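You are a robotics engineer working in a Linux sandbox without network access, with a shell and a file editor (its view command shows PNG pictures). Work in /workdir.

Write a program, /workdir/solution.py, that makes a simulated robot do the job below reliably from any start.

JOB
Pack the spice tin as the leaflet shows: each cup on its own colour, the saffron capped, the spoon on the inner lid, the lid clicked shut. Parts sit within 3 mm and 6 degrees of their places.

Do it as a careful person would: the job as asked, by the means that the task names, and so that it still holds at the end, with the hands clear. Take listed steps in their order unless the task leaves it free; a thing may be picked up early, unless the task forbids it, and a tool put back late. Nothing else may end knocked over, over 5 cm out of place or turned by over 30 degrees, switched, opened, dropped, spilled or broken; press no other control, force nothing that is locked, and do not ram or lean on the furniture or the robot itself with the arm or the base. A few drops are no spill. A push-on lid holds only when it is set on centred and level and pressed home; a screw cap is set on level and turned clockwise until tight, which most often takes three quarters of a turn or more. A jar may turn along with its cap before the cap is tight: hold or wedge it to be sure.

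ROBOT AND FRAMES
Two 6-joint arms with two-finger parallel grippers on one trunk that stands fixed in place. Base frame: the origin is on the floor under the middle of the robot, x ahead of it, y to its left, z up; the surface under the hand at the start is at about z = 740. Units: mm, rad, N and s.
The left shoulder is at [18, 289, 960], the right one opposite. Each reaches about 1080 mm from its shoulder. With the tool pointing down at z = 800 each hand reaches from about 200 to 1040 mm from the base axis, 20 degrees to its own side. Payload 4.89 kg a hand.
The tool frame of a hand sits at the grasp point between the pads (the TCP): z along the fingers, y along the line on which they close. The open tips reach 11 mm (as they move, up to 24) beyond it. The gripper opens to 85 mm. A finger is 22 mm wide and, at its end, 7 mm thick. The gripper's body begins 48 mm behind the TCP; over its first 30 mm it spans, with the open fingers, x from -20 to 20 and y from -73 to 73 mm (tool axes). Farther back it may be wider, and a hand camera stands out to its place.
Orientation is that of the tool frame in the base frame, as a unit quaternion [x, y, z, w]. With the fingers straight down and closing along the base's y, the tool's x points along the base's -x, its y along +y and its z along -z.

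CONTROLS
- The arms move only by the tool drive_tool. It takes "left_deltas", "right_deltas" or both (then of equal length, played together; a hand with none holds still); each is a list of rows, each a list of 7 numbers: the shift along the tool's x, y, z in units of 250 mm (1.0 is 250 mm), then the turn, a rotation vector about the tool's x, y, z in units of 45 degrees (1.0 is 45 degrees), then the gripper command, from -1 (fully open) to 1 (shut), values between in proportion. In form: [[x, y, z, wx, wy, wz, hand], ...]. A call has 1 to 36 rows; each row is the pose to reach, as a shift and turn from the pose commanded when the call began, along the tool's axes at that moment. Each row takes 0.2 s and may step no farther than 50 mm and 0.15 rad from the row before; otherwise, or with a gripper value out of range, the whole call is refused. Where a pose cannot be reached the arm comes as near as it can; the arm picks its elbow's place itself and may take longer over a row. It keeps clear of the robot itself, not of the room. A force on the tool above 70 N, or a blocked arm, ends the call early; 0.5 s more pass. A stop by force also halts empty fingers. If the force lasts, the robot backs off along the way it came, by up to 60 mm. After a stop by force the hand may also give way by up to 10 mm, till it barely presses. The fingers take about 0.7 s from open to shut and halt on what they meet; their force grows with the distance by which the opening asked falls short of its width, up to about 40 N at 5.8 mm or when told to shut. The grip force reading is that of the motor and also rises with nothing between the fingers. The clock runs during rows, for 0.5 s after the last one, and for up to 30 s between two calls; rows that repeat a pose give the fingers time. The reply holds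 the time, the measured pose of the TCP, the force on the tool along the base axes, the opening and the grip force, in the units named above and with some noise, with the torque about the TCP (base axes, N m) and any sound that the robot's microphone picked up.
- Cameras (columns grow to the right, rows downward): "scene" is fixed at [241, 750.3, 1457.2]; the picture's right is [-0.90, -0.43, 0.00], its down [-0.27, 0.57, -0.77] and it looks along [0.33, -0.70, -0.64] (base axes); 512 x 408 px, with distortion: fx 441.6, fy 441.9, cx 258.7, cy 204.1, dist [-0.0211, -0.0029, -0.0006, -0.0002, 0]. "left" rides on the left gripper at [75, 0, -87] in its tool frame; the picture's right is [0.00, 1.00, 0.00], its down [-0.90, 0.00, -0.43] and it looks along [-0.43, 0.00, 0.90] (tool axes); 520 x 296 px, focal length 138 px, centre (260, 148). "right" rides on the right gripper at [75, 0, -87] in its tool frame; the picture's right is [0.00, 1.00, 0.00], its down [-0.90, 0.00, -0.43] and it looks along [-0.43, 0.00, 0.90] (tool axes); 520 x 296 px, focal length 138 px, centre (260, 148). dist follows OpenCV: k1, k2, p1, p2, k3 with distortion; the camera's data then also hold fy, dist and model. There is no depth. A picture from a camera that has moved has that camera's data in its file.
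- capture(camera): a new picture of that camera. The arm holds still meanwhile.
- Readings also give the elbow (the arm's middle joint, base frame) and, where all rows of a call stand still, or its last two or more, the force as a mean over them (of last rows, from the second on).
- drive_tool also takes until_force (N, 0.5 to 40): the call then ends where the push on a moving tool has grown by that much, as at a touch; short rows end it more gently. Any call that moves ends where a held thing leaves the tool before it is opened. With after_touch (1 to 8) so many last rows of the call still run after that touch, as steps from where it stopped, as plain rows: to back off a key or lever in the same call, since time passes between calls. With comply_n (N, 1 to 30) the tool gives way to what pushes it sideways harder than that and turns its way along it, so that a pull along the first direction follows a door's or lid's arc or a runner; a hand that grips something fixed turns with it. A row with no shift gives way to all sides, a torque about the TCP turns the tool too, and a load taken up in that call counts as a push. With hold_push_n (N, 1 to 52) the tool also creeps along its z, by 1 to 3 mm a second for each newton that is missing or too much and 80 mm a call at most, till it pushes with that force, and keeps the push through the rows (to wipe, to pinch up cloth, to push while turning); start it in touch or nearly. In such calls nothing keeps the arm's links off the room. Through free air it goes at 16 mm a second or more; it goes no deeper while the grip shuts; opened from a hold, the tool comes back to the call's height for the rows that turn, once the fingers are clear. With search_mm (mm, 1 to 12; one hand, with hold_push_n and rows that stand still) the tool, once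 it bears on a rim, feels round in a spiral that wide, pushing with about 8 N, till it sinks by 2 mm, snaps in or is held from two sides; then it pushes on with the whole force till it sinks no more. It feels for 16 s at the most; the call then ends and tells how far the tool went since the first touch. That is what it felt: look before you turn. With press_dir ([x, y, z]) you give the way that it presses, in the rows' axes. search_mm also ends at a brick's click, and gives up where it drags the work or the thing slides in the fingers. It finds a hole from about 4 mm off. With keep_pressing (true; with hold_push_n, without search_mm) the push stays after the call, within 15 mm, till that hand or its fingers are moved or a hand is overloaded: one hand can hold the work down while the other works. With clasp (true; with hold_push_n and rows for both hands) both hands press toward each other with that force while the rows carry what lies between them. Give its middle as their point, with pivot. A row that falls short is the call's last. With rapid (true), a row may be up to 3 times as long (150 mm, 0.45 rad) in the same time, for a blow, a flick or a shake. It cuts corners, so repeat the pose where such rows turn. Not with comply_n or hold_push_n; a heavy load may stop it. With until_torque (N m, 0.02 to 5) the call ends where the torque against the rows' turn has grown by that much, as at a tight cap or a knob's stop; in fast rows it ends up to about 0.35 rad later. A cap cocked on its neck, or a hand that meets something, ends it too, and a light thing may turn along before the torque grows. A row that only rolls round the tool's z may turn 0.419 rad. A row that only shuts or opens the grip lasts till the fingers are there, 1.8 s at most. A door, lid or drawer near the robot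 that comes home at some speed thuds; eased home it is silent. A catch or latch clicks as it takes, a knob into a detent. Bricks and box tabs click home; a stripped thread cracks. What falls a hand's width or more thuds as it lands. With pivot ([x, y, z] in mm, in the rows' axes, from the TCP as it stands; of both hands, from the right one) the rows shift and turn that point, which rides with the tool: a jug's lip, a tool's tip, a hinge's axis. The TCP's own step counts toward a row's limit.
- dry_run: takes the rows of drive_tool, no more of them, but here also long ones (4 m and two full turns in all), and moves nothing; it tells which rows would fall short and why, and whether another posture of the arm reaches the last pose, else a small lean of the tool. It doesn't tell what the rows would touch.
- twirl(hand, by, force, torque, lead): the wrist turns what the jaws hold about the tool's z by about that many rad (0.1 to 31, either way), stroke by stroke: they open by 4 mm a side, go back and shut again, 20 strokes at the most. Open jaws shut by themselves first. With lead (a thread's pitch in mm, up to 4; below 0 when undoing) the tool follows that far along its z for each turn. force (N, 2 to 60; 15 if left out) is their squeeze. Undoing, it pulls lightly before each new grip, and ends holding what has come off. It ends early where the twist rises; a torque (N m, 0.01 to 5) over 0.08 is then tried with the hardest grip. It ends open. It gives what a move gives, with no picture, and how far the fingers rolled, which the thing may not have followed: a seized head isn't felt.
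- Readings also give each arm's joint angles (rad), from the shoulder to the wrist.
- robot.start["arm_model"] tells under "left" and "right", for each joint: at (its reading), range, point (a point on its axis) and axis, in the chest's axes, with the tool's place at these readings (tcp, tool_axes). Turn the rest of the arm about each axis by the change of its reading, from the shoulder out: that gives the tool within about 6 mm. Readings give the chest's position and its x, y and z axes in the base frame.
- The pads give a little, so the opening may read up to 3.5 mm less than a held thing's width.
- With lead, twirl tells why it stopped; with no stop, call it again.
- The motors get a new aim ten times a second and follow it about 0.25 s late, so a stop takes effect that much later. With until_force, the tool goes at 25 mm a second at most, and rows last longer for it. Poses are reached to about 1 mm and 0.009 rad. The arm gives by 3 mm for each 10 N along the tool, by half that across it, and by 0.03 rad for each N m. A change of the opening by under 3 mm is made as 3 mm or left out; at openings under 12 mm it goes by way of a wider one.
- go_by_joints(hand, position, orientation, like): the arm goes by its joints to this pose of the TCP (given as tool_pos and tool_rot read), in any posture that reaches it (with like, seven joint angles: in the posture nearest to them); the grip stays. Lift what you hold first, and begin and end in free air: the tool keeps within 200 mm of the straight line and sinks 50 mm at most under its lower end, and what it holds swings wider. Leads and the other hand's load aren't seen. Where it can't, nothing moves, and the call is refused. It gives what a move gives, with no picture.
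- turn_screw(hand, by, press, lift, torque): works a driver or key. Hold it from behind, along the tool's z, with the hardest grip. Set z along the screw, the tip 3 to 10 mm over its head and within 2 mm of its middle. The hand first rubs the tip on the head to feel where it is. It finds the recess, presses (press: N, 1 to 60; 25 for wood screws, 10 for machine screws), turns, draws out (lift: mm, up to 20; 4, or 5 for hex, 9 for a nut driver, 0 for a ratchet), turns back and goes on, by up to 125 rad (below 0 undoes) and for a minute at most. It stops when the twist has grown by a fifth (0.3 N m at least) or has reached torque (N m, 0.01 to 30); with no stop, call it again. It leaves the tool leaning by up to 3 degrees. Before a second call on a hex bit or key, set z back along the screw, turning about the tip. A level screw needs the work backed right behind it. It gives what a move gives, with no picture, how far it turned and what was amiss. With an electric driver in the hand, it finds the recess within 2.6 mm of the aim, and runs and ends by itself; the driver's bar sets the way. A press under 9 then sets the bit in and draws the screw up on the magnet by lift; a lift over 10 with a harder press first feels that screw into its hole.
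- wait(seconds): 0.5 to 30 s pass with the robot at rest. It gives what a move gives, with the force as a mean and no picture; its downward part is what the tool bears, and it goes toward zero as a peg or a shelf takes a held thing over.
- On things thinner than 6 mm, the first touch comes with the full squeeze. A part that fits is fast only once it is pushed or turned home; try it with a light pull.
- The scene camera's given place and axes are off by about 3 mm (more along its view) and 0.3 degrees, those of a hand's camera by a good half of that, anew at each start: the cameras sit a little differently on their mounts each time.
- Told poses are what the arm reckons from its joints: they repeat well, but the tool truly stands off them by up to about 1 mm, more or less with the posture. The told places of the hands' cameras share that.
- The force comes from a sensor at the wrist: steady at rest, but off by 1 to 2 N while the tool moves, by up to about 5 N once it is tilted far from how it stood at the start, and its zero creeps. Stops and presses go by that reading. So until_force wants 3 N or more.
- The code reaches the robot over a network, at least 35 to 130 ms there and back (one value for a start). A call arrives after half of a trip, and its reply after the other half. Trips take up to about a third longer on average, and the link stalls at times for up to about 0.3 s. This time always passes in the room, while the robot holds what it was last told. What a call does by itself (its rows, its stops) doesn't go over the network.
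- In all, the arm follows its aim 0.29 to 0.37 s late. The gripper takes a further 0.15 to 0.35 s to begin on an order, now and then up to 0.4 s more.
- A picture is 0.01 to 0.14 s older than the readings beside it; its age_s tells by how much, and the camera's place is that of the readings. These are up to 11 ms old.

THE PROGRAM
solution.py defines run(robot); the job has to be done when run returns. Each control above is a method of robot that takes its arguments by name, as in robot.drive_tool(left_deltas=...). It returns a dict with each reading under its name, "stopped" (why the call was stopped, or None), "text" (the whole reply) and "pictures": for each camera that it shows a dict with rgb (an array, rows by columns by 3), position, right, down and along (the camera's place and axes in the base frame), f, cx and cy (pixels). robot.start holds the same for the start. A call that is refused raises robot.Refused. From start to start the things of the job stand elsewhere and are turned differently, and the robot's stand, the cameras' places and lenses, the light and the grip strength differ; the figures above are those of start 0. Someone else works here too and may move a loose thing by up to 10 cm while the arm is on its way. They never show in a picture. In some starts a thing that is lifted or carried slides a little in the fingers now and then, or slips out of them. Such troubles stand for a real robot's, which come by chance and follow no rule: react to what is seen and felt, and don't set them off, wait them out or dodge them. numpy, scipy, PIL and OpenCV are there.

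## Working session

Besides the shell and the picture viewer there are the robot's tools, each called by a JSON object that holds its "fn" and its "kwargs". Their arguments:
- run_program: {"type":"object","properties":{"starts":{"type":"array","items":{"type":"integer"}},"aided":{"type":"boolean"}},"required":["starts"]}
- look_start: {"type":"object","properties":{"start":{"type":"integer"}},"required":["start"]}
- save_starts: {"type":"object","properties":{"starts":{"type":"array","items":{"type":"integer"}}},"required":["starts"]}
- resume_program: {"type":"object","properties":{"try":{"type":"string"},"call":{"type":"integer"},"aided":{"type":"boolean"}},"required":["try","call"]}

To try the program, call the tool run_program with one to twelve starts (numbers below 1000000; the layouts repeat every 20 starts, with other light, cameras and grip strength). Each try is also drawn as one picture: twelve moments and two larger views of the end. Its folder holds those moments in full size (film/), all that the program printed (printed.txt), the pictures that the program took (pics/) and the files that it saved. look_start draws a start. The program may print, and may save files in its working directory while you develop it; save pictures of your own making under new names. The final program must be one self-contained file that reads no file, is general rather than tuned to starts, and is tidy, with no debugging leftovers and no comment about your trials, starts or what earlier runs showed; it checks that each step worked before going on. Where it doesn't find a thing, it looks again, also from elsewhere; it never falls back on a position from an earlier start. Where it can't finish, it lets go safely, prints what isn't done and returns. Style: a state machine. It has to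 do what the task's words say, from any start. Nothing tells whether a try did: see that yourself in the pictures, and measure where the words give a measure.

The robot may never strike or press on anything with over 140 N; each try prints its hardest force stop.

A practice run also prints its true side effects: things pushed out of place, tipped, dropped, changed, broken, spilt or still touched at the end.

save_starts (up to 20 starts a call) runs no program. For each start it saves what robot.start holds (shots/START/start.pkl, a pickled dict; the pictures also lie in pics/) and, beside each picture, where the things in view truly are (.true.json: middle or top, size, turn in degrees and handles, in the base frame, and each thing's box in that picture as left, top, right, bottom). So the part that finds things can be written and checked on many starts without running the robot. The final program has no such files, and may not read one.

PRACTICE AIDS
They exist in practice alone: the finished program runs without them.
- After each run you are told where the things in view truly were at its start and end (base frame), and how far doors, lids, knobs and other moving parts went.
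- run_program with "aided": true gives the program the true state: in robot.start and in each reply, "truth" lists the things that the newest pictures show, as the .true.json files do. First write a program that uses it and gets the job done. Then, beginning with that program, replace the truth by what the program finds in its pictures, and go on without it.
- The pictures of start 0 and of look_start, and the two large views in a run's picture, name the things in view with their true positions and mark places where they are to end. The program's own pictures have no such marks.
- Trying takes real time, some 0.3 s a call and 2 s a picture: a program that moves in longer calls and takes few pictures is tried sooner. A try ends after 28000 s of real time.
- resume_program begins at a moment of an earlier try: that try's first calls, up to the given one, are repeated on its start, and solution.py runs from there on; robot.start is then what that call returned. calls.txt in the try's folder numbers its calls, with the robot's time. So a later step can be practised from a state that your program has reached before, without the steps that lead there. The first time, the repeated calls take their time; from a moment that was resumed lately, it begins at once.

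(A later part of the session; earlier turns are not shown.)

```bash
cd /workdir && cat src/p2_things.py
```

```text
# ------------------------------------------------------------------ the parts

BOARD = 750.0       # top of the board that the parts lie on
TABLE = 740.0
SURE_ENOUGH = 0.25  # the least rating at which a part counts as seen


@dataclass(frozen=True, eq=False)
class Shape:
    """A round part, described from the middle of its top edge."""
    edge: np.ndarray        # the curves that pictures show of it
    steel: np.ndarray       # which of their points part steel from wood
    radius: float
    height: float           # of the top edge over the part's foot
    lean: float             # its tilt in degrees when it stands over the board's edge
    lean_drop: float        # how much lower its top edge is then
    patch: np.ndarray       # where its colour is read
    crown: float = 0.0      # how far a knob or ring stands over the top edge


def make_shape(circles, radius, height, lean, lean_drop, patch, crown=0.0):
    edge = np.concatenate([circle(r, z, n) for r, z, n, _ in circles])
    steel = np.concatenate([np.full(n, is_steel) for _, _, n, is_steel in circles])
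    patch = np.concatenate([circle(r, z, 12) for r, z in patch])
    return Shape(edge, steel, radius, height, lean, lean_drop, patch, crown)


CUP = make_shape([(22.6, 0, 48, False)], 24.0, 40.0, 19, 5, [(12, 0), (6, 0)])
CAP = make_shape([(27.2, 0, 48, True)], 27.0, 12.5, 19, 2, [(16, 0), (8, 0)])
SPOON = make_shape([(13.4, 0, 32, False)], 16.0, 19.5, 33, 11, [(14.5, 0)])
INNER_LID = make_shape([(95.9, 0, 96, True), (19.3, 12, 32, False)], 96.0, 3.7, 5, 0, [(19, 10)], 13.0)
LID = make_shape([(103.2, 0, 96, True), (15.1, 22.5, 32, False)], 103.5, 32.0, 5, 0, [(7, 24)], 26.0)
# What stands out of the inner lid once it lies in the tin.
RING = make_shape([(19.3, 11.5, 32, False), (19.3, -0.5, 32, False)], 20.5, 3.7, 5, 0, [(19, 10)], 13.0)

# Each part's shape and colour: log(R/G), log(G/B) and log(brightness / the picture's brightness).
PARTS = {
    "saffron": (CUP, (0.88, 0.21, -0.83)),
    "cinnamon": (CUP, (0.47, 0.30, -0.58)),
    "cardamom": (CUP, (-0.04, 0.53, -0.57)),
    "pepper": (CUP, (0.13, 0.10, -0.88)),
    "ginger": (CUP, (0.16, 0.33, -0.10)),
    "turmeric": (CUP, (0.27, 0.92, -0.24)),
    "sugar": (CUP, (0.08, 0.12, -0.02)),
    "cap": (CAP, (0.08, 0.09, 0.07)),
    "spoon": (SPOON, (0.35, 0.36, -0.35)),
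    "inner lid": (INNER_LID, (0.24, 0.54, -0.32)),
    "lid": (LID, (0.12, 0.11, -0.82)),
}
HANDLE_END, HANDLE_WIDTH = 56.0, 10.0
HANDLE = np.concatenate([line((20, y, -0.5), (HANDLE_END - 3, y, -0.5), 12)
                         for y in (-HANDLE_WIDTH / 2, HANDLE_WIDTH / 2)])


@dataclass
class Pose:
    at: np.ndarray          # the middle of the top edge
    axis: np.ndarray
    yaw: float = 0.0        # matters for the spoon (its handle) and the tin (from label to back)
    score: float = 0.0

    @property
    def axes(self):
        return turn(lean_of(self.axis)) @ about_z(self.yaw)

    @property
    def tilt(self):
        return float(np.degrees(np.linalg.norm(lean_of(self.axis))))


def colour_code(view, points):
    colours = view.colours(points)
    if len(colours) < 0.6 * len(points):
        return None
    r, g, b = np.log(np.median(colours, 0) + 8)
    return np.array([r - g, g - b, (r + g + b) / 3 - view.brightness])


def colour_misfit(code, name):
    """Squared distance, in usual spreads, of a colour from that of this part."""
    wanted = np.array(PARTS[name][1])
    spread = np.array([0.06, 0.06, 0.2]) + np.array([0.06, 0.12, 0.0]) * np.abs(wanted)
    return float((((code - wanted) / spread) ** 2).sum())


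def steepness(view, points):
    """A view's worth for these places: 1 straight below it, 0 where it looks too flatly."""
    ray = points - view.at
    cosine = -ray[..., 2] / np.linalg.norm(ray, axis=-1)
    return np.clip((cosine - 0.57) / 0.35, 0, 1)


def joint_support(views, curves, places):
    """The views' mean support for the same curves set at each of these places."""
    total, weight = np.zeros(len(places)), np.full(len(places), 0.1)
    shift = np.stack([places, 0 * places], 1)[:, None].astype(np.float32)
    for view in views:
        worth = steepness(view, places) * (view.sample(view.frame, view.pixels(places)[:, None])[:, 0] > 0)
        near = worth > 0
        if near.any():
            support, seen = view.support(curves.astype(np.float32) + shift[near])
            worth = worth[near] * np.clip(2.5 * seen - 1, 0, 1)
            total[near] += worth * support
            weight[near] += worth
    return total / weight


def part_colour(views, shape, pose):
    points = placed(shape.patch, pose.at, pose.axes)[:, 0]
    codes = [(colour_code(view, points), steepness(view, pose.at)) for view in views]
    codes = [(code, worth) for code, worth in codes if code is not None and worth > 0]
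    if not codes:
        return None
    return np.average([code for code, _ in codes], 0, [worth ** 2 for _, worth in codes])


def search_shape(views, shape, middle, reach, count, taken):
    """The likeliest poses of a shape, upright or leaning, within reach (x, y) of middle."""
    step = 3.0
    xs, ys = (c + np.arange(-r, r + 0.1, step) for c, r in zip(middle, reach))
    grid = np.stack([*np.meshgrid(xs, ys, indexing="ij"), np.zeros((len(xs), len(ys)))], -1).reshape(-1, 3)
    top = BOARD + shape.height
    rough = joint_support(views, shape.edge[::3], grid + UP * (top - shape.lean_drop / 2))
    rough = maximum_filter(rough.reshape(len(xs), len(ys)), 3).ravel()
    for at, radius in taken:
        rough[apart(grid.T, at) < radius + shape.radius - 12] = -1
    chosen = np.argsort(-rough)[:max(600, len(grid) // 16)]
    stances = [(top, UP, 1.0), (top - BOARD + TABLE, UP, 0.9)]
    stances += [(top - shape.lean_drop, turn(toward(a) * np.radians(shape.lean)) @ UP, 0.95)
                for a in range(0, 360, 45)]
    scores = np.array([
        odds * joint_support(views, placed(shape.edge[::2], 0, turn(lean_of(axis))), grid[chosen] + UP * z)
        for z, axis, odds in stances])
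    found = []
    scores[:, rough[chosen] < 0] = 0
    for i in np.argsort(-scores.max(0)):
        if len(found) == count or scores[:, i].max() < 0.2:
            break
        if all(apart(grid[chosen[i]], other.at) > 0.6 * shape.radius for other in found):
            z, axis, _ = stances[scores[:, i].argmax()]
            found.append(Pose(grid[chosen[i]] + UP * z, axis, score=scores[:, i].max()))
    return found


def aim_handle(views, pose):
    """Sets a spoon pose's yaw to where its handle points; gives the evidence for a handle there."""
    yaws = np.arange(0, 360, 3.0)
    level = turn(lean_of(pose.axis))
    curves = np.array([placed(HANDLE, pose.at, level @ about_z(a)) for a in yaws])
    total = weight = 0.0
    for view in views:
        worth = steepness(view, pose.at)
        support, seen = view.support(curves)
        core = view.sample(view.smooth, view.pixels((curves[:, :12, 0] + curves[:, 12:, 0]) / 2))
        redness = np.log((core[..., 0] + 8) / (core[..., 1] + 8))
        total = total + worth * seen * (support + np.clip(4 * (redness - 0.2), -0.5, 0.5).mean(1))
        weight = weight + worth * seen
    evidence = total / (weight + 0.1)
    pose.yaw = float(yaws[np.argmax(evidence)])
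    return float(np.max(evidence))


def all_edges(shape, on_wood):
    """A shape's curves with the spoon's handle, and which of their points part steel from wood."""
    handle = HANDLE[:len(HANDLE) * (shape is SPOON)]
    return np.concatenate([shape.edge, handle]), np.append(shape.steel & on_wood, np.zeros(len(handle), bool))


def fit_part(views, shape, pose, on_wood=True):
    """Fits a pose closely; its score is the support in the view that agrees least."""
    views = [view for view in views if steepness(view, pose.at) > 0.1
             and view.support(placed(shape.edge, pose.at, pose.axes))[1] > 0.5]
    if not views:
        return Pose(pose.at, pose.axis, pose.yaw, 0.0)
    edge, steel = all_edges(shape, on_wood)

    def curves_of(x, _):
        return placed(edge, x[:3], turn([x[3], x[4], 0]) @ about_z(x[5]))

    tilt = np.radians(shape.lean) * 0.6
    x = fit_edges(views, curves_of, steel, [*pose.at, *lean_of(pose.axis)[:2], pose.yaw],
                  [4, 4, 4, tilt, tilt, 8])
    score = min(float(view.support(curves_of(x, view))[0]) for view in views)
    return Pose(x[:3], turn([x[3], x[4], 0]) @ UP, x[5], score)


def still_there(view, shape, pose):
    """Whether a new picture shows the part at the same place."""
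    edge, steel = all_edges(shape, True)

    def curves_of(x, _):
        return placed(edge, pose.at + (x[0], x[1], 0), pose.axes)

    x = fit_edges([view], curves_of, steel, [0, 0], [3, 3])
    DBG2(x, view.support(curves_of(x, view))[0])
    return np.hypot(*x) < 2.5 and view.support(curves_of(x, view))[0] > 0.25


def rate_part(views, shape, pose):
    """How sure it is that this shape lies there, on the board or the table; about 0.5 to 0.9 if so."""
    value = joint_support(views, placed(shape.edge, 0, pose.axes), pose.at[None])[0]
    if shape is SPOON:
        value = 0.6 * value + 0.4 * min(aim_handle(views, Pose(pose.at, pose.axis)), 1.0)
    too_low = TABLE + shape.height - 3 - 0.2 * shape.lean_drop - pose.at[2]
    too_high = pose.at[2] - BOARD - shape.height - 3
    return value - 0.03 * max(too_low, too_high, pose.tilt - shape.lean - 10, 0)


def find_parts(views, names, middle, reach, taken):
    """Finds the named parts near middle. taken lists (place, radius) of what is known to be there."""
    found, taken = {}, list(taken)
    for shapes in ((LID,), (INNER_LID,), (CUP, CAP, SPOON)):
        wanted = [name for name in names if PARTS[name][0] in shapes]
        offers = []
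        for shape in {PARTS[name][0] for name in wanted}:
            kin = [name for name in wanted if PARTS[name][0] is shape]
            for pose in search_shape(views, shape, middle, reach, 10 + 2 * len(kin), taken):
                if shape is SPOON:
                    aim_handle(views, pose)
                pose = fit_part(views, shape, pose)
                code = part_colour(views, shape, pose)
                if code is not None:
                    value = rate_part(views, shape, pose)
                    offers += [(value - 0.02 * colour_misfit(code, name), name, pose) for name in kin]
        # Offers at one spot compete; each name gets the spot that suits all names best.
        spots, best = [], {}
        for value, name, pose in sorted(offers, key=lambda offer: -offer[0]):
            if value > SURE_ENOUGH:
                spot = next((i for i, at in enumerate(spots) if apart(at, pose.at) < 32), len(spots))
                spots += [pose.at] * (spot == len(spots))
                best.setdefault((wanted.index(name), spot), Pose(pose.at, pose.axis, pose.yaw, value))
        gain = np.zeros((len(wanted), len(spots)))
        for pair, pose in best.items():
            gain[pair] = pose.score
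        for pair in zip(*linear_sum_assignment(-gain)):
            if pair in best:
                name = wanted[pair[0]]
                found[name] = best[pair]
                taken.append((best[pair].at, PARTS[name][0].radius))
    return found


# ------------------------------------------------------------------ the tin

TIN_RADIUS, TIN_TOP, TIN_FLOOR, TIN_LEDGE = 100.0, BOARD + 58, BOARD + 4, BOARD + 50
SEAT_TOP, SEAT_PITCH = BOARD + 19, 63.5
# The outer seats: their headings from the tin's back, and all seats' colours, coded as in PARTS.
SEAT_HEADINGS = {"cardamom": 0, "cinnamon": 60, "sugar": 120, "turmeric": 180, "ginger": 240, "pepper": 300}
SEAT_COLOURS = {
    "saffron": (0.85, 0.22, -0.85), "cardamom": (-0.03, 0.50, -0.45), "cinnamon": (0.44, 0.33, -0.90),
    "sugar": (0.09, 0.12, -0.10), "turmeric": (0.32, 0.80, -0.50), "ginger": (0.19, 0.35, -0.40),
    "pepper": (0.18, 0.18, -1.35),
}
SEATS = {"saffron": np.zeros(3), **{name: SEAT_PITCH * toward(a) for name, a in SEAT_HEADINGS.items()}}
SEAT_PATCH = np.array([(x, y, TIN_FLOOR + 1 - TIN_TOP) for x in (-16, -12, 12, 16) for y in (-8, -3, 3, 8)])
TIN_RIM = circle(99.7, 0, 160)


def tin_edges(seats, filled=()):
    """The tin's rim and these seats (or the cups in them), from the rim's middle, and what is steel."""
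    edge = np.concatenate([TIN_RIM] + [
        placed(CUP.edge, at_height(SEATS[name], TIN_FLOOR + CUP.height - TIN_TOP), np.eye(3)) if name in filled
        else circle(26.3, SEAT_TOP - TIN_TOP, 32, SEATS[name]) for name in seats])
    return edge, np.arange(len(edge)) < len(TIN_RIM)


def search_rims(views, middle, reach, count):
    """The likeliest places of the tin's rim within reach of middle."""
    span = np.arange(-reach, reach + 0.1, 3.0)
    grid = np.stack(np.meshgrid(middle[0] + span, middle[1] + span, [TIN_TOP]), -1).reshape(-1, 3)
    support = joint_support(views, TIN_RIM[::4], grid)
    found = []
    for i in np.argsort(-support)[:2000]:
        if len(found) < count and all(apart(grid[i], at) > 15 for at in found):
            found.append(grid[i])
    return found


def seat_misfit(view, tin):
    """How far the colours in the seats are from those of the empty tin; under 3 where they are its own."""
    misfits = []
    for name, seat in SEATS.items():
        code = colour_code(view, tin.at + (seat + SEAT_PATCH) @ tin.axes.T)
        if code is not None:
            spread = np.array([0.06, 0.06, 0.3]) + np.abs(SEAT_COLOURS[name]) * (0.15, 0.2, 0.1)
            misfits.append(min((((code - SEAT_COLOURS[name]) / spread) ** 2).sum(), 25))
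    return np.mean(misfits) if len(misfits) >= 5 else 25.0


def find_empty_tin(view, middle):
    """The empty tin, known by its rim and its coloured seats, or None."""
    edge, _ = tin_edges(SEATS)
    offers = []
    for at in search_rims([view], middle, 330, 8):
        for yaw in range(-180, 180, 4):
            tin = Pose(at, UP, yaw)
            misfit = seat_misfit(view, tin)
            if misfit < 5:
                tin.score = view.support(placed(edge, at, tin.axes))[0] - 0.03 * misfit
                offers.append(tin)
    return max(offers, key=lambda tin: tin.score, default=None)


def calibrate(views, tin):
    """Fits the empty tin and the camera's mount together, from views turned about the tin."""
    edge, steel = tin_edges(SEATS)

    def curves_of(x, view):
        view.remount(x[3:])
        return placed(edge, at_height(x, TIN_TOP), about_z(x[2]))

    x = fit_edges(views, curves_of, steel, [*tin.at[:2], tin.yaw] + [0] * 6,
                  [4, 4, 4] + [2] * 3 + [0.004] * 3, widths=(4, 4, 3, 3, 2, 2, 1.5, 1.5, 1.2, 1.2, 1.2))
    score = min(float(view.support(curves_of(x, view))[0]) for view in views)
    return Pose(at_height(x, TIN_TOP), UP, x[2], score), x[3:]


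def fit_tin(views, tin, filled=None):
    """Fits the tin's rim from a pose near its own; also its yaw, if told which seats are filled."""
    edge, steel = tin_edges([]) if filled is None else tin_edges(SEATS, filled)

    def curves_of(x, _):
        return placed(edge, at_height(x, TIN_TOP), about_z(x[2]))

    yaws = [tin.yaw] if filled is None else tin.yaw + np.arange(-28, 29, 2.0)
    yaw = max(yaws, key=lambda a: sum(view.support(curves_of([*tin.at[:2], a], view))[0] for view in views))
    x = fit_edges(views, curves_of, steel, [*tin.at[:2], yaw], [2, 2, 1e-3 if filled is None else 2])
    score = min(float(view.support(curves_of(x, view)[steel])[0]) for view in views)
    return Pose(at_height(x, TIN_TOP), UP, x[2], score)


# ------------------------------------------------------------------ the board

BOARD_HALF = np.array([185.0, 410.0])


def find_board(views, tin):
    """The board under the tin, by its four edges."""
    corners = [(*(BOARD_HALF * sign), 0) for sign in ((1, 1), (-1, 1), (-1, -1), (1, -1))]
    edge = np.concatenate([line(corners[i - 1], corners[i], 30) for i in range(4)])
    span = np.arange(-120, 121, 4.0)
    shifts = np.stack(np.meshgrid(span, span, [0.0]), -1).reshape(-1, 3)
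    middles = at_height(tin.at, BOARD) + shifts
    curves = placed(edge, 0, tin.axes) + np.stack([middles, 0 * middles], 1)[:, None]
    support = sum(np.prod(view.support(curves), 0) for view in views)
    return Pose(middles[np.argmax(support)], UP, tin.yaw)


def board_margin(board, at):
    """How far inside the board's edges a place lies."""
    return float((BOARD_HALF - np.abs((at - board.at) @ board.axes)[:2]).min())
```

```bash
cd /workdir && cat src/p3_hand.py
```

```text
# ------------------------------------------------------------------ the hands

WIDE = 85.0         # the gripper's full opening
REACH = 906.0       # how far from its base axis an arm works with the fingers down
WRIST_RANGE = 165.0


class Trouble(Exception):
    """A step did not work out; the message says how."""


def tool_axes(yaw, lean=(0.0, 0.0, 0.0)):
    """The tool's axes with the fingers down, turned by yaw and then leant by a rotation vector."""
    return turn(lean) @ about_z(yaw) @ FINGERS_DOWN


class Hand:
    """One arm with its gripper and camera; aim, yaw and lean are the pose last commanded."""

    def __init__(self, robot, name):
        self.robot, self.name = robot, name
        self.side = 1 if name == "left" else -1
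        self.base = np.array(robot.start["chest position"]) + robot.start["arm_model"][name]["point"][0]
        self.mount = np.zeros(6)
        self.opening, self.yaw = WIDE, 0.0
        self.read(robot.start)
        self.aim_as_measured()

    def read(self, reply):
        self.at = np.array(reply[self.name + "_tool_pos"], float)
        self.axes = Rotation.from_quat(reply[self.name + "_tool_rot"]).as_matrix()
        self.gap = float(reply[self.name + "_finger_gap"])
        self.stopped = reply["stopped"]
        self.heard = [row for row in reply["text"].splitlines() if row.startswith("heard")]

    def aim_as_measured(self):
        self.aim = self.at.copy()
        self.lean = lean_of(-self.axes[:, 2])
        self.yaw += wrap(heading_of(-(turn(-self.lean) @ self.axes)[:, 0]) - self.yaw)

    def middle_yaw(self, at):
        """The yaw at which the wrist is in the middle of its range there."""
        offset = np.degrees(np.arcsin(min(133 / apart(at, self.base), 1)))
        return heading_of(at - self.base) + self.side * offset

    def can_turn(self, at, yaw):
        return abs(yaw - self.middle_yaw(at)) < WRIST_RANGE

    def reaches(self, at):
        return 250 < apart(at, self.base) < REACH

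    def drive(self, poses, **options):
        """Runs one call through these poses (place, yaw, lean); tells whether it ran to its end."""
        axes = tool_axes(self.yaw, self.lean)
        grip = float(np.clip(1 - 2 * self.opening / WIDE, -1, 1))
        rows = [[*((at - self.aim) @ axes / 250).tolist(),
                 *(Rotation.from_matrix(axes.T @ tool_axes(yaw, lean)).as_rotvec() * 4 / np.pi).tolist(), grip]
                for at, yaw, lean in poses]
        self.read(self.robot.drive_tool(**{self.name + "_deltas": rows}, **options))
        self.aim, self.yaw, self.lean = poses[-1]
        if np.abs(self.axes - tool_axes(self.yaw, self.lean)).max() > 0.02:
            self.aim_as_measured()
        elif self.stopped or np.linalg.norm(self.at - self.aim) > 1.2:
            self.aim = self.at.copy()
        return not self.stopped

    def move(self, at=None, yaw=None, lean=None, step=45.0, **options):
        """Moves straight to a pose, step mm a row; tells whether it got there unstopped."""
        start = np.array([*self.aim, self.yaw, *self.lean])
        end = np.array([*(self.aim if at is None else at), self.yaw if yaw is None else yaw,
                        *(self.lean if lean is None else lean)], float)
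        way = end - start
        angle = np.radians(abs(way[3])) + np.linalg.norm(way[4:])
        count = max(1, int(np.ceil(max(np.linalg.norm(way[:3]) / step, angle / 0.135))))
        path = [start + way * k / count for k in range(1, count + 1)] + [end] * (not options)
        rows_per_call = 21 if angle > 2.8 else 36
        return all(self.drive([(x[:3], x[3], x[4:]) for x in path[i:i + rows_per_call]], **options)
                   for i in range(0, len(path), rows_per_call))

    def go(self, at=None, yaw=None, lean=None, step=45.0, within=5.0):
        """Moves through free air and corrects until the tool is within so many mm of the place."""
        at = self.aim if at is None else at
        target = at
        for _ in range(3):
            if not self.move(target, yaw, lean, step):
                raise Trouble(f"the {self.name} hand was stopped: {self.stopped}")
            if np.linalg.norm(self.at - at) <= within:
                return
            target = self.aim + 0.7 * (at - self.at)
        if np.linalg.norm(self.at - at) > 5:
            raise Trouble(f"the {self.name} hand does not reach its aim")

    def rise(self, z, step=45.0):
        if self.aim[2] < z - 1:
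            self.go(at_height(self.aim, z), step=step)

    def travel(self, at, yaw, over, step=45.0):
        """Goes to an upright pose by a way on which the TCP stays at the height over or higher."""
        self.rise(over, step)
        self.go(at_height(at, max(at[2], over)), yaw, np.zeros(3), step)
        if at[2] < over - 1:
            self.go(at, step=step)

    def feel(self, at, step, force):
        """Moves until a touch; tells whether there was one."""
        return not self.move(at, step=step, until_force=force)

    def press(self, force, rows=8):
        self.drive([(self.aim, self.yaw, self.lean)] * rows, hold_push_n=force)
        self.aim = self.at.copy()

    def set_opening(self, opening):
        if opening != self.opening:
            self.opening = opening
            self.drive([(self.aim, self.yaw, self.lean)])

    def look(self):
        return View(self.robot.capture(camera=self.name)["pictures"][self.name], self.gap, self.mount)

    def look_around(self, at, over, turns=(-110, 0, 110)):
        """Pictures from above a place, with the camera on different sides of it."""
        yaws = [self.middle_yaw(at) + a for a in turns]
        if abs(yaws[-1] - self.yaw) < abs(yaws[0] - self.yaw):
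            yaws.reverse()
        self.travel(at, yaws[0], over)
        views = [self.look()]
        for yaw in yaws[1:]:
            self.go(at, yaw)
            views.append(self.look())
        return views


# ------------------------------------------------------------------ grips

@dataclass(frozen=True)
class Grip:
    width: float            # of the part between the pads
    openings: tuple         # to come down with, the widest first
    release: float
    height: float           # of the TCP over the part's top edge
    along: float = 0.0      # how far out on the handle


GRIPS = {
    CUP: Grip(48.0, (68.0, 61.0, 55.0), 54.0, 1.3),
    CAP: Grip(53.3, (70.0, 64.0, 59.0), 64.0, 10.0),
    INNER_LID: Grip(40.6, (62.0,), 52.0, 24.0),
    SPOON: Grip(10.0, (26.0, 20.0), 20.0, 16.5, 35.0),
    LID: Grip(29.5, (52.0,), 46.0, 30.0),
}


def grip_place(shape, pose):
    grip = GRIPS[shape]
    return pose.at + pose.axes @ (grip.along, 0, grip.height)


def bulk(shape, pose):
    """Upright tubes (x, y, inner radius, outer radius, top) that enclose a part."""
    lean = np.sin(np.radians(pose.tilt))
    tubes = [(pose.at - pose.axis * shape.height / 2, shape.radius + lean * shape.height / 2,
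              pose.at[2] + lean * shape.radius)]
    if shape.crown:
        tubes.append((pose.at, GRIPS[shape].width / 2, pose.at[2] + shape.crown))
    if shape is SPOON:
        tubes += [(pose.at + pose.axes[:, 0] * out, 9.0, pose.at[2] + 3) for out in (26, 38, 50)]
    return [(at[0], at[1], -np.inf, radius, top) for at, radius, top in tubes]


def tin_bulk(tin):
    x, y = tin.at[:2]
    return [(x, y, TIN_RADIUS - 4, TIN_RADIUS, TIN_TOP), (x, y, -np.inf, TIN_RADIUS, SEAT_TOP - 3)]


def room_between(some, others):
    """The least level distance between the outsides of two lists of tubes."""
    a, b = np.array(some, float)[:, None], np.array(others, float)
    return float((np.hypot(a[..., 0] - b[:, 0], a[..., 1] - b[:, 1]) - a[..., 3] - b[:, 3]).min())


def gripper_points(gap):
    """Points on the outside of the gripper, in the tool frame."""
    inner, tip = gap / 2, tip_reach(gap)
    half = [(x, inner + y, tip - up) for x in (-11, 0, 11)
            for y, up in ((0, 0), (7, 0), (8, 20), (9, 34), (17, 38))]
    half += [(x, y, z) for x in (-20, 0, 20) for y, z in ((inner * 0.6 + 48, -45), (40, -48), (73, -60))]
    half += [(x, 25, -68) for x in (55, 95)]
    return np.array(half + [(x, -y, z) for x, y, z in half], float)


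def clearance(at, axes, gaps, tubes):
    """The least room that the gripper has on its way along its axis to this pose."""
    points = np.concatenate([gripper_points(gap) - (0, 0, back) for gap in gaps for back in (0, 20, 40)])
    points = at + points @ axes.T
    x, y, inner, outer, top = np.array(tubes, float).T[:, :, None]
    r = np.hypot(points[:, 0] - x, points[:, 1] - y)
    room = np.maximum(np.maximum(r - outer, inner - r), points[:, 2] - top).min()
    return float(min(room, 3 * (points[:, 2].min() - TABLE)))


def plan_grip(hand, shape, pose, tubes):
    """The yaw and the opening with which to take a part, or Trouble if the fingers have no room."""
    grip, at, lean = GRIPS[shape], grip_place(shape, pose), lean_of(pose.axis)
    yaws = [wrap(pose.yaw), wrap(pose.yaw + 180)] if shape is SPOON else range(-90, 91, 10)
    options = []
    for yaw in yaws:
        if hand.can_turn(at, yaw):
            axes = tool_axes(yaw, lean)
            # A tilt across the pads is put right by them; a tilt along them is not.
            skew = abs(np.degrees(lean @ toward(yaw + 90)))
            for opening in grip.openings:
                room = clearance(at, axes, (opening, grip.width), tubes)
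                slack = (opening - grip.width) / 2
                if room > 0.5:
                    value = min(room, slack, 8) + 0.1 * min(room, 15) - 0.004 * abs(yaw) - 0.05 * skew
                    options.append((value, yaw, opening))
    if not options:
        raise Trouble("the fingers have no room beside it")
    return max(options)[1:]


class Load:
    """A held part: the middle of its top edge and its axes, in the tool frame."""

    def __init__(self, shape, at, axes, view):
        """view shows the part just gripped; later pictures are compared with it."""
        self.shape, self.at, self.axes = shape, at, axes
        self.edge, self.steel = all_edges(shape, on_wood=shape in (INNER_LID, LID))
        self.first_look = self.fit(view, np.zeros(5), [2, 0.7, 2, 0.01, 0.03])[0]

    def moved(self, x):
        """Its place and axes when shifted, rolled about the tool's x and pitched between the pads."""
        pivot = np.array([0.0, 0.0, GRIPS[self.shape].height])
        swing = turn([x[3], x[4], 0])
        return pivot + swing @ (self.at - pivot) + x[:3], swing @ self.axes

    def curves(self, x, view):
        at, axes = self.moved(x)
        return placed(self.edge, view.tool_at + view.tool_axes @ at, view.tool_axes @ axes)

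    def fit(self, view, start, spread):
        x = fit_edges([view], self.curves, self.steel, start, spread)
        return x, float(view.support(self.curves(x, view))[0])

    def follow(self, view):
        """Takes note if the picture shows that the part has slid in the fingers."""
        spread = np.array([0.6, 0.3, 3, 0.005, 0.15 if self.shape is SPOON else 0.03])
        slides = np.array([(dx, 0, dz, 0, np.radians(pitch)) for dx in range(-6, 7, 2)
                           for dz in np.arange(0, 15, 1.5) for pitch in range(-24, 25, 3)])
        support = view.support(np.array([self.curves(self.first_look + x, view) for x in slides]))[0]
        start = slides[np.argmax(support - 0.02 * np.linalg.norm(slides / spread, axis=1))]
        x, support = self.fit(view, self.first_look + start, spread)
        slide = x - self.first_look
        DBG(self.first_look, start, slide, support)
        if support > 0.3 and np.linalg.norm(slide / (1.2, np.inf, 2.0, np.inf, 0.05)) > 1:
            self.at, self.axes = self.moved(slide * (1, 0, 1, 0, 1))

    def pose(self, at, axes):
        """The part's pose with the tool at this place and with these axes."""
        own = axes @ self.axes
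        return Pose(at + axes @ self.at, own[:, 2], heading_of(own[:, 0]))

    def tool_pose(self, at, yaw):
        """The place, yaw and lean of the tool that hold the part upright at a place."""
        lean = -lean_of(tool_axes(yaw) @ self.axes[:, 2])
        return at - tool_axes(yaw, lean) @ self.at, yaw, lean

    def hide_in(self, view):
        pose = self.pose(view.tool_at, view.tool_axes)
        rings = [circle(self.shape.radius + 1, z, 24) for z in (0, -self.shape.height)]
        view.hide(placed(np.concatenate(rings + [self.edge]), pose.at, pose.axes)[:, 0])
```

```bash
cd /workdir && cat src/p4_job.py; cat tmp/debug.py; cat dbg.sh
```

```text
# ------------------------------------------------------------------ the job

ORDER = ("saffron", "cap", "cinnamon", "cardamom", "pepper", "ginger", "turmeric", "sugar",
         "inner lid", "spoon", "lid")
# For each shape: the height of its top edge when home, and how far above that it can first catch.
HOME = {
    CUP: (TIN_FLOOR + CUP.height, 16.0),
    CAP: (TIN_FLOOR + CUP.height + 2.5, 11.0),
    INNER_LID: (TIN_LEDGE + INNER_LID.height, 9.0),
    SPOON: (TIN_LEDGE + 3 + SPOON.height, 14.0),
    LID: (TIN_TOP + 20.0, 13.0),
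}
TRAVEL = TIN_TOP + 62       # TCP height at which an empty hand passes over everything
TRIES = 5                   # for each part


class State(Enum):
    FIND_TIN = auto()
    SURVEY = auto()
    CHOOSE = auto()
    LOCATE = auto()
    PICK = auto()
    LIFT = auto()
    CARRY = auto()
    SEAT = auto()
    VERIFY = auto()
    SET_DOWN = auto()
    RECOVER = auto()
    FINISH = auto()
    END = auto()


class Packer:
    def __init__(self, robot):
        self.robot = robot
        self.hands = [Hand(robot, "left"), Hand(robot, "right")]
        self.hand = self.hands[0]
        self.tin = self.board = None
        self.loose = {}         # where the parts lie that are not packed yet
        self.packed = {}        # the places of the others, from the middle of the tin's rim
        self.name = "tin"       # what is being worked on
        self.load = None
        self.failures = 0

    def run(self):
        handlers = {
            State.FIND_TIN: self.find_tin, State.SURVEY: self.survey, State.CHOOSE: self.choose,
            State.LOCATE: self.locate, State.PICK: self.pick, State.LIFT: self.lift, State.CARRY: self.carry,
            State.SEAT: self.seat, State.VERIFY: self.verify, State.SET_DOWN: self.set_down,
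            State.RECOVER: self.recover, State.FINISH: self.finish,
        }
        state = State.FIND_TIN
        while state is not State.END:
            try:
                state = handlers[state]()
            except (Trouble, self.robot.Refused) as trouble:
                print(f"{self.name}: {trouble}")
                self.failures += 1
                state = State.END if state is State.FINISH else State.RECOVER
                if self.failures > TRIES + 3 and state is not State.END:
                    state = State.FINISH
        missing = [name for name in ORDER if name not in self.packed]
        print("Not done: " + ", ".join(missing) if missing else "The tin is packed and shut.")

    # -------------------------------------------------------------- what is where

    @property
    def shape(self):
        return PARTS[self.name][0]

    def goal(self, name):
        """The pose of a part when it is home."""
        offset = self.tin.axes @ SEATS[name] if name in SEATS else np.zeros(3)
        beneath = {"cap": "saffron", "spoon": "inner lid"}.get(name)
        if beneath in self.packed:
            offset = self.packed[beneath]
        # Seen from the tin's label, the spoon's handle points to the right.
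        return Pose(at_height(self.tin.at + offset, HOME[PARTS[name][0]][0]), UP, self.tin.yaw - 90)

    def obstacles(self):
        """Everything known on the board but the part being worked on."""
        tubes = tin_bulk(self.tin)
        for name in ORDER:
            if name in self.packed:
                tubes += bulk(PARTS[name][0], self.goal(name))
            elif name in self.loose and name != self.name:
                tubes += bulk(PARTS[name][0], self.loose[name])
        return tubes

    def use(self, hand):
        """Makes this the working hand and takes the other one out of its way."""
        for other in self.hands:
            if other is not hand:
                self.park(other)
        self.hand = hand

    def park(self, hand):
        place = np.array([400.0, 480.0 * hand.side, 980.0])
        if np.linalg.norm(hand.aim - place) > 10:
            hand.travel(place, 0.0, TRAVEL + 40)

    def measure_tin(self):
        """Measures the tin anew from straight above it, also if it has been moved."""
        moved = False
        for _ in range(4):
            over = self.free_height()
            views = self.hand.look_around(at_height(self.tin.at, over), over)
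            for view in views if self.load else ():
                self.load.hide_in(view)
            start = Pose(search_rims(views, self.tin.at, 120, 1)[0], UP, self.tin.yaw)
            moved = moved or apart(start.at, self.tin.at) > 5
            tin = fit_tin(views, start, self.packed if moved and "inner lid" not in self.packed else None)
            centred = apart(tin.at, self.tin.at) < 15
            if tin.score > 0.35:
                self.tin = tin
                if centred:
                    return
        raise Trouble("the tin is not to be seen where it was")

    def free_height(self):
        """The TCP height at which the hand, with what it holds, passes over the tin."""
        top = TIN_TOP + (17 if "spoon" in self.packed else 9 if "inner lid" in self.packed else 0)
        if self.load is None:
            return top + 42
        return top + 14 + self.load.at[2] + self.shape.height

    # -------------------------------------------------------------- states

    def find_tin(self):
        """Looks for the tin, then lets each hand measure it and with it its own camera's mount."""
        left, right = self.hands
        for hand, x, y in ((left, 560, 10), (left, 480, 200), (right, 480, -200), (right, 640, -60),
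                           (left, 620, 330), (right, 620, -330), (left, 400, 40)):
            self.use(hand)
            hand.travel(np.array([x, y, 980.0]), 0.0, 980)
            self.tin = find_empty_tin(hand.look(), hand.at + (60, 0, 0))
            if self.tin is not None and self.calibrate(hand) and self.calibrate(right if hand is left else left):
                return State.SURVEY
        self.tin = None
        self.failures += TRIES // 2
        raise Trouble("it is not to be seen")

    def calibrate(self, hand):
        self.use(hand)
        hand.mount = np.zeros(6)
        for _ in range(3):
            hand.travel(at_height(self.tin.at - (40, 0, 0), TIN_TOP + 92), 0.0, TRAVEL)
            views = [hand.look()]
            self.tin = find_empty_tin(views[0], self.tin.at) or self.tin
            views += hand.look_around(at_height(self.tin.at, TIN_TOP + 42), TIN_TOP + 42, (-120, 0, 120))
            tin, mount = calibrate(views, self.tin)
            if tin.score > 0.35 and min(seat_misfit(view, tin) for view in views) < 4:
                self.tin, hand.mount = tin, mount
                return True
        return False

    def survey(self):
        """Looks over the whole board for the parts that are not packed yet."""
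        shift = 40 * toward(100 * self.failures) if self.failures else np.zeros(3)
        views = []
        for hand in sorted(self.hands, key=lambda hand: hand is not self.hand):
            self.use(hand)
            for x, y in ((55, 125), (-85, 125), (-85, 370), (55, 370)):
                hand.travel(at_height(self.tin.at + shift + (x, y * hand.side, 0), 920), 0.0, TRAVEL)
                views.append(hand.look())
        self.board = self.board or find_board(views, self.tin)
        wanted = [name for name in ORDER if name not in self.packed]
        self.loose = find_parts(views, wanted, self.board.at[:2] - (20, 0), BOARD_HALF + (70, 130), [(self.tin.at, TIN_RADIUS)])
        return State.CHOOSE

    def choose(self):
        """Takes the leaflet's next part, and the hand that best reaches both it and its place."""
        self.name = next((name for name in ORDER if name not in self.packed), None)
        if self.name is None:
            return State.FINISH
        if self.name not in self.loose:
            raise Trouble("it is not to be seen")
        place, goal = self.loose[self.name].at, self.goal(self.name).at

        def strain(hand):
            stretch = max(apart(place, hand.base), apart(goal, hand.base)) - 25 * (hand is self.hand)
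            return not hand.reaches(place), not hand.reaches(goal), stretch

        self.use(min(self.hands, key=strain))
        if self.shape in (INNER_LID, LID):
            self.measure_tin()      # a held lid hides the tin
        return State.LOCATE

    def locate(self):
        """Measures the part from straight above it, and with it the parts round it."""
        hand, shape = self.hand, self.shape
        for _ in range(4):
            place = self.loose[self.name].at
            over = max(BOARD + 85, BOARD + shape.height + shape.crown + 45)
            views = hand.look_around(at_height(place, over), TRAVEL)
            near = [name for name, pose in self.loose.items() if apart(pose.at, place) < 110]
            far = [(pose.at, PARTS[name][0].radius) for name, pose in self.loose.items() if name not in near]
            found = find_parts(views, near, place, (130, 130), far + [(self.tin.at, TIN_RADIUS)])
            self.loose.update(found)
            if self.name not in found:
                continue
            pose = fit_part(views, shape, found[self.name])
            if pose.score < 0.28 or apart(pose.at, place) > 15:
                continue
            if shape is CUP:
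                code = part_colour(views, shape, pose)
                spice = min((name for name in self.loose if name in SEATS), key=lambda n: colour_misfit(code, n))
                if spice != self.name:
                    self.loose[self.name], self.loose[spice] = self.loose[spice], pose
                    return State.CHOOSE
            if pose.tilt < shape.lean / 3:
                pose.axis = UP
            self.loose[self.name] = pose
            return State.PICK
        del self.loose[self.name]
        raise Trouble("it is not where it was seen")

    def pick(self):
        hand, shape, pose = self.hand, self.shape, self.loose[self.name]
        grip, at = GRIPS[shape], grip_place(shape, pose)
        yaw, opening = plan_grip(hand, shape, pose, self.obstacles())
        hand.opening = opening
        hand.go(at + 45 * pose.axis, yaw, lean_of(pose.axis), within=1.0)
        if not still_there(hand.look(), shape, pose):
            raise Trouble("it has been moved")
        if hand.feel(at, 4.0, 5.0):
            raise Trouble("the fingers met something on their way down")
        hand.go(at, within=0.6)
        hand.set_opening(0.0)
        if abs(hand.gap - grip.width) > 3:
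            raise Trouble("the fingers did not shut on it")
        held_at = (pose.at - hand.at) @ hand.axes * (1, 0, 1)
        facing = np.sign(toward(pose.yaw) @ toward(yaw)) if shape is SPOON else 1.0
        self.load = Load(shape, held_at, FINGERS_DOWN @ about_z(90 - 90 * facing), hand.look())
        return State.LIFT

    def lift(self):
        """Levels the part just off the board and brings it in from the board's edge before raising it."""
        hand, shape, pose = self.hand, self.shape, self.loose[self.name]
        if shape not in (INNER_LID, LID) and (pose.tilt > 0 or board_margin(self.board, pose.at) < 55):
            low = at_height(pose.at - pose.axis * shape.height / 2, BOARD + shape.height + 12)
            hand.go(*self.load.tool_pose(low, hand.yaw), step=10.0)
            hand.go(hand.aim + self.way_inward(), step=20.0)
        hand.rise(self.free_height(), step=20.0)
        self.check_grip()
        return State.CARRY if hand.reaches(self.goal(self.name).at) else State.SET_DOWN

    def way_inward(self):
        """The level shift of the held part, through free room, that takes it best away from the edges."""
        hand, tubes = self.hand, self.obstacles()
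        pose = self.load.pose(hand.at, hand.axes)
        options = [(min(board_margin(self.board, pose.at), 55), np.zeros(3))]
        for heading in range(0, 360, 15):
            for length in range(10, 101, 10):
                shift = length * toward(heading)
                there = Pose(pose.at + shift, pose.axis, pose.yaw)
                room = min(room_between(bulk(self.shape, there), tubes),
                           clearance(hand.at + shift, hand.axes, (hand.gap,), tubes))
                if room < 8:
                    break
                margin = min(board_margin(self.board, there.at), 55)
                options.append((margin - 0.1 * length - 0.5 * max(20 - room, 0), shift))
        return max(options, key=lambda option: option[0])[1]

    def holding(self):
        return self.load is not None and abs(self.hand.gap - GRIPS[self.shape].width) <= 3

    def check_grip(self):
        if not self.holding():
            raise Trouble("it has slipped from the fingers")

    def placing_yaw(self, goal):
        hand, grip = self.hand, GRIPS[self.shape]
        if self.shape is SPOON:
            yaw = wrap(goal.yaw - heading_of(tool_axes(0) @ self.load.axes[:, 0]))
            if not hand.can_turn(goal.at, yaw):
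                raise Trouble("the wrist cannot turn its handle the right way")
            return yaw
        at, tubes = grip_place(self.shape, goal), self.obstacles()
        return max(range(-90, 91, 5), key=lambda yaw: (
            min(clearance(at, tool_axes(yaw), (grip.release,), tubes), 8) - 0.002 * abs(yaw)))

    def carry(self):
        """Brings the part over its place and checks there how it is held and where the tin is."""
        hand, goal = self.hand, self.goal(self.name)
        at, yaw, _ = self.load.tool_pose(goal.at, self.placing_yaw(goal))
        hand.travel(at_height(at, self.free_height()), yaw, self.free_height(), step=30.0)
        self.check_grip()
        view = hand.look()
        self.load.follow(view)
        if self.shape not in (INNER_LID, LID):
            self.load.hide_in(view)
            tin = fit_tin([view], self.tin)
            if tin.score < 0.3 or apart(tin.at, self.tin.at) > 3:
                self.measure_tin()
                return State.CARRY
            self.tin = tin
        return State.SEAT

    def seat(self):
        """Lowers the part by touch, feeling round for its place if it lands on an edge, and lets go."""
        hand, shape, goal = self.hand, self.shape, self.goal(self.name)
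        home, yaw, lean = self.load.tool_pose(goal.at, hand.yaw)
        catch = HOME[shape][1]
        hand.go(at_height(home, hand.aim[2]), yaw, lean)
        if hand.feel(home + UP * (catch + 4), 5.0, 4.0):
            raise Trouble("it met something above its place")
        shifts = [np.zeros(3)] + [r * toward(a) for r in (1.5, 3.0) for a in range(0, 360, 60)]
        for shift in shifts:
            hand.go(home + shift + UP * (catch + 4), within=0.5)
            hand.feel(home + shift - UP * 5, 1.0 if shape is LID else 2.0, 3.5)
            self.check_grip()
            if hand.at[2] - home[2] < catch / 2:
                break
            hand.go(at_height(hand.aim, home[2] + catch + 4))
        else:
            raise Trouble("it does not go into its place")
        if shape in (CAP, LID):
            self.press_home()
        self.let_go(goal)
        return State.VERIFY

    def press_home(self):
        for force in (14, 22, 32, 45):
            self.hand.press(force)
            if self.hand.heard:
                return
        raise Trouble("it does not click shut")

    def verify(self):
        """Checks by sight that the part is in its place."""
        hand, shape = self.hand, self.shape
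        views = hand.look_around(hand.aim, hand.aim[2])
        if shape is not LID:
            tin = fit_tin(views, self.tin)
            if tin.score > 0.3:
                self.tin = tin
        goal = self.goal(self.name)
        pose = fit_part(views, RING if shape is INNER_LID else shape, goal, on_wood=shape is LID)
        sunk = abs(pose.at[2] - goal.at[2]) < HOME[shape][1] / 3
        if pose.score < 0.15 or apart(pose.at, goal.at) > 3.5 or not sunk or pose.tilt > 7:
            raise Trouble("it does not sit in its place")
        self.packed[self.name] = pose.at - self.tin.at
        del self.loose[self.name]
        self.failures = 0
        return State.CHOOSE

    def set_down(self):
        """Stands the held part on a free spot of the board, where both hands reach it if there is one."""
        hand, shape, tubes = self.hand, self.shape, self.obstacles()
        held = self.load.pose(hand.at, hand.axes)

        def merit(at):
            room = room_between(bulk(shape, Pose(at, UP, held.yaw)), tubes)
            shared = all(apart(at, other.base) < REACH - 40 for other in self.hands)
            return (hand.reaches(at), min(room, 8), min(board_margin(self.board, at), 45), shared,
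                    min(room, 35) - 0.02 * apart(at, held.at))

        spot = max((self.board.at + self.board.axes @ (x, y, shape.height)
                    for x in range(-150, 121, 10) for y in range(-400, 401, 10)), key=merit)
        at, yaw, lean = self.load.tool_pose(spot, np.clip(hand.yaw, -110, 110))
        hand.travel(at_height(at, self.free_height()), yaw, self.free_height(), step=30.0)
        hand.go(lean=lean)
        hand.feel(at - UP * 15, 3.0, 4.0)
        self.let_go(Pose(spot, UP, held.yaw))
        return State.CHOOSE

    def let_go(self, pose):
        hand = self.hand
        hand.set_opening(GRIPS[self.shape].release)
        self.load, self.loose[self.name] = None, pose
        hand.rise(max(self.free_height(), hand.aim[2] + 45))
        hand.set_opening(WIDE)

    def recover(self):
        """Frees the hand, and chooses how to go on."""
        hand = self.hand
        if self.holding():
            return State.SET_DOWN
        if self.load is not None:
            self.load, self.loose[self.name] = None, Pose(at_height(hand.at, BOARD + self.shape.height), UP)
        hand.set_opening(max(hand.opening, min(hand.gap + 8, WIDE)))
        hand.go(hand.aim - hand.axes[:, 2] * max(TRAVEL - hand.aim[2], 0) / 2)
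        hand.rise(TRAVEL)
        hand.set_opening(WIDE)
        if self.failures > TRIES:
            return State.FINISH
        if self.tin is None:
            return State.FIND_TIN
        return State.CHOOSE if self.name in self.loose else State.SURVEY

    def finish(self):
        for hand in self.hands:
            self.park(hand)
        return State.END


def run(robot):
    Packer(robot).run()


# ================================================================== DEBUG (not part of the final program)
import pickle as _pk, time as _tm
np.set_printoptions(precision=1, suppress=True, linewidth=200)
_T = {}; _LOG = []; _P = [None]
_NAME = {'cap': 'small cup lid', 'spoon': 'spice spoon', 'inner lid': 'flat inner lid', 'lid': 'spice tin lid', 'tin': 'spice tin'}
def _true(name):
    t = _T.get(_NAME.get(name, name + ' cup'))
    if t is None: return None
    c = np.array(t['centre'], float)
    if name == 'spoon': c = c - 20 * toward(t['yaw'])
    return c, t['tilt'], t['yaw'], t['foot_top_z']
def _ts(name):
    t = _true(name)
    return '' if t is None else 'TRUE %s tilt %s yaw %s z %s' % t
def _look(self):
    r = self.robot.capture(camera=self.name)
    for t in r.get('truth') or []: _T[t['name']] = t
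    p = _P[0]
    _LOG.append(dict(state=_ST[0], name=p.name, hand=self.name, pic=r['pictures'][self.name], gap=self.gap, mount=self.mount, truth=dict(_T),
                     tin=None if p.tin is None else (p.tin.at, p.tin.yaw), load=None if p.load is None else (p.load.at, p.load.axes),
                     loose={n: (q.at, q.axis, q.yaw) for n, q in p.loose.items()}, packed=dict(p.packed), at=self.at, axes=self.axes))
    return View(r['pictures'][self.name], self.gap, self.mount)
Hand.look = _look
_read = Hand.read
_N = [0]; _ST = ['']
def _read2(self, reply):
    _read(self, reply); _N[0] += 1
    self.f = np.array(reply[self.name + '_ft_force']); self.tq = np.array(reply[self.name + '_wrist_torque']); self.t = reply['t']
    if self.stopped or self.heard: print('    ! call %d' % (_N[0] + len(_LOG) - 2), self.at, 'F', self.f, 'Tq', (self.tq * 1000).round(), 'gap', self.gap, 't', self.t, (self.stopped or '')[:70].replace('the force on the tool changed by as much as was asked', 'touch'), self.heard)
Hand.read = _read2
_press = Hand.press
def _press2(self, *a, **k):
    r = _press(self, *a, **k); print('    press', a, self.at, 'F', self.f, 'Tq', (self.tq * 1000).round()); return r
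Hand.press = _press2
def _fmt(p): return '%s tilt %.1f yaw %.1f sc %.2f' % (p.at, p.tilt, p.yaw, p.score)
def DBG(first, start, slide, sup):
    k = np.array([1, 1, 1, 57.3, 57.3]); p = _P[0]
    print('    slide', (slide * k)[[0, 2, 4]], 'start', (start * k)[[0, 2, 4]], 'first', (first * k)[[0, 2, 4]], '%.2f' % sup, 'expect', p.load.pose(p.hand.at, p.hand.axes).at, _ts(p.name))
def DBG2(x, s): print('    there', x, '%.2f' % s)
_ft = fit_tin
def fit_tin(views, tin, *a):
    r = _ft(views, tin, *a); print('    tin(%d)' % len(views), _fmt(r), 'd', (r.at - tin.at)[:2], _ts('tin')[:32]); return r
_fp = fit_part
def fit_part(views, shape, pose, **k):
    r = _fp(views, shape, pose, **k)
    if _ST[0] in ('pick', 'verify'): print('    fit', _fmt(r), 'd', r.at - pose.at, _ts(_P[0].name))
    return r
def _wrap(n):
    f = getattr(Packer, n)
    def g(self):
        _P[0] = self; _ST[0] = n; t0 = _tm.process_time()
        if n == 'locate': print('== %s (%s) call %d t=%.0f pic %d' % (self.name, self.hand.name, _N[0] + len(_LOG) - 2, max(h.t for h in self.hands), len(_LOG)))
        if n == 'lift': print('    lift call %d t=%.1f' % (_N[0] + len(_LOG) - 2, self.hand.t))
        if n == 'seat': print('    seat call %d' % (_N[0] + len(_LOG) - 2))
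        r = f(self)
        if n == 'find_tin': print('tin', _fmt(self.tin), _ts('tin'), [h.mount[:3] for h in self.hands])
        if n == 'survey': print('survey', {k: '%s %.2f' % (v.at, v.score) for k, v in self.loose.items()})
        if n == 'locate' and r is State.PICK: print('    located', _fmt(self.loose[self.name]), _ts(self.name))
        return r
    setattr(Packer, n, g)
for _n in ('find_tin', 'survey', 'choose', 'locate', 'pick', 'lift', 'set_down', 'carry', 'seat', 'verify', 'recover', 'finish'): _wrap(_n)
def run(robot):
    import sys, io
    out = sys.stdout; f = open('debug.txt', 'w')
    class Tee:
        def write(s, x):
            f.write(x); f.flush()
            s.buf = getattr(s, 'buf', '') + x
            while '\n' in s.buf:
                l, s.buf = s.buf.split('\n', 1)
                if not l.startswith(('    ', '==', 'tin ', 'survey')): out.write(l + '\n')
        def flush(s): out.flush()
    sys.stdout = Tee()
    try:
        Packer(robot).run()
    finally:
        sys.stdout = out; f.close()
        _pk.dump(_LOG, open('log.pkl', 'wb'))
#!/bin/bash
for r in "$@"; do echo $r; grep -v '^survey' $r/debug.txt | sed 's/stopped in row \([0-9]*\).*as muc/touch \1/' | cut -c1-200; done
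```

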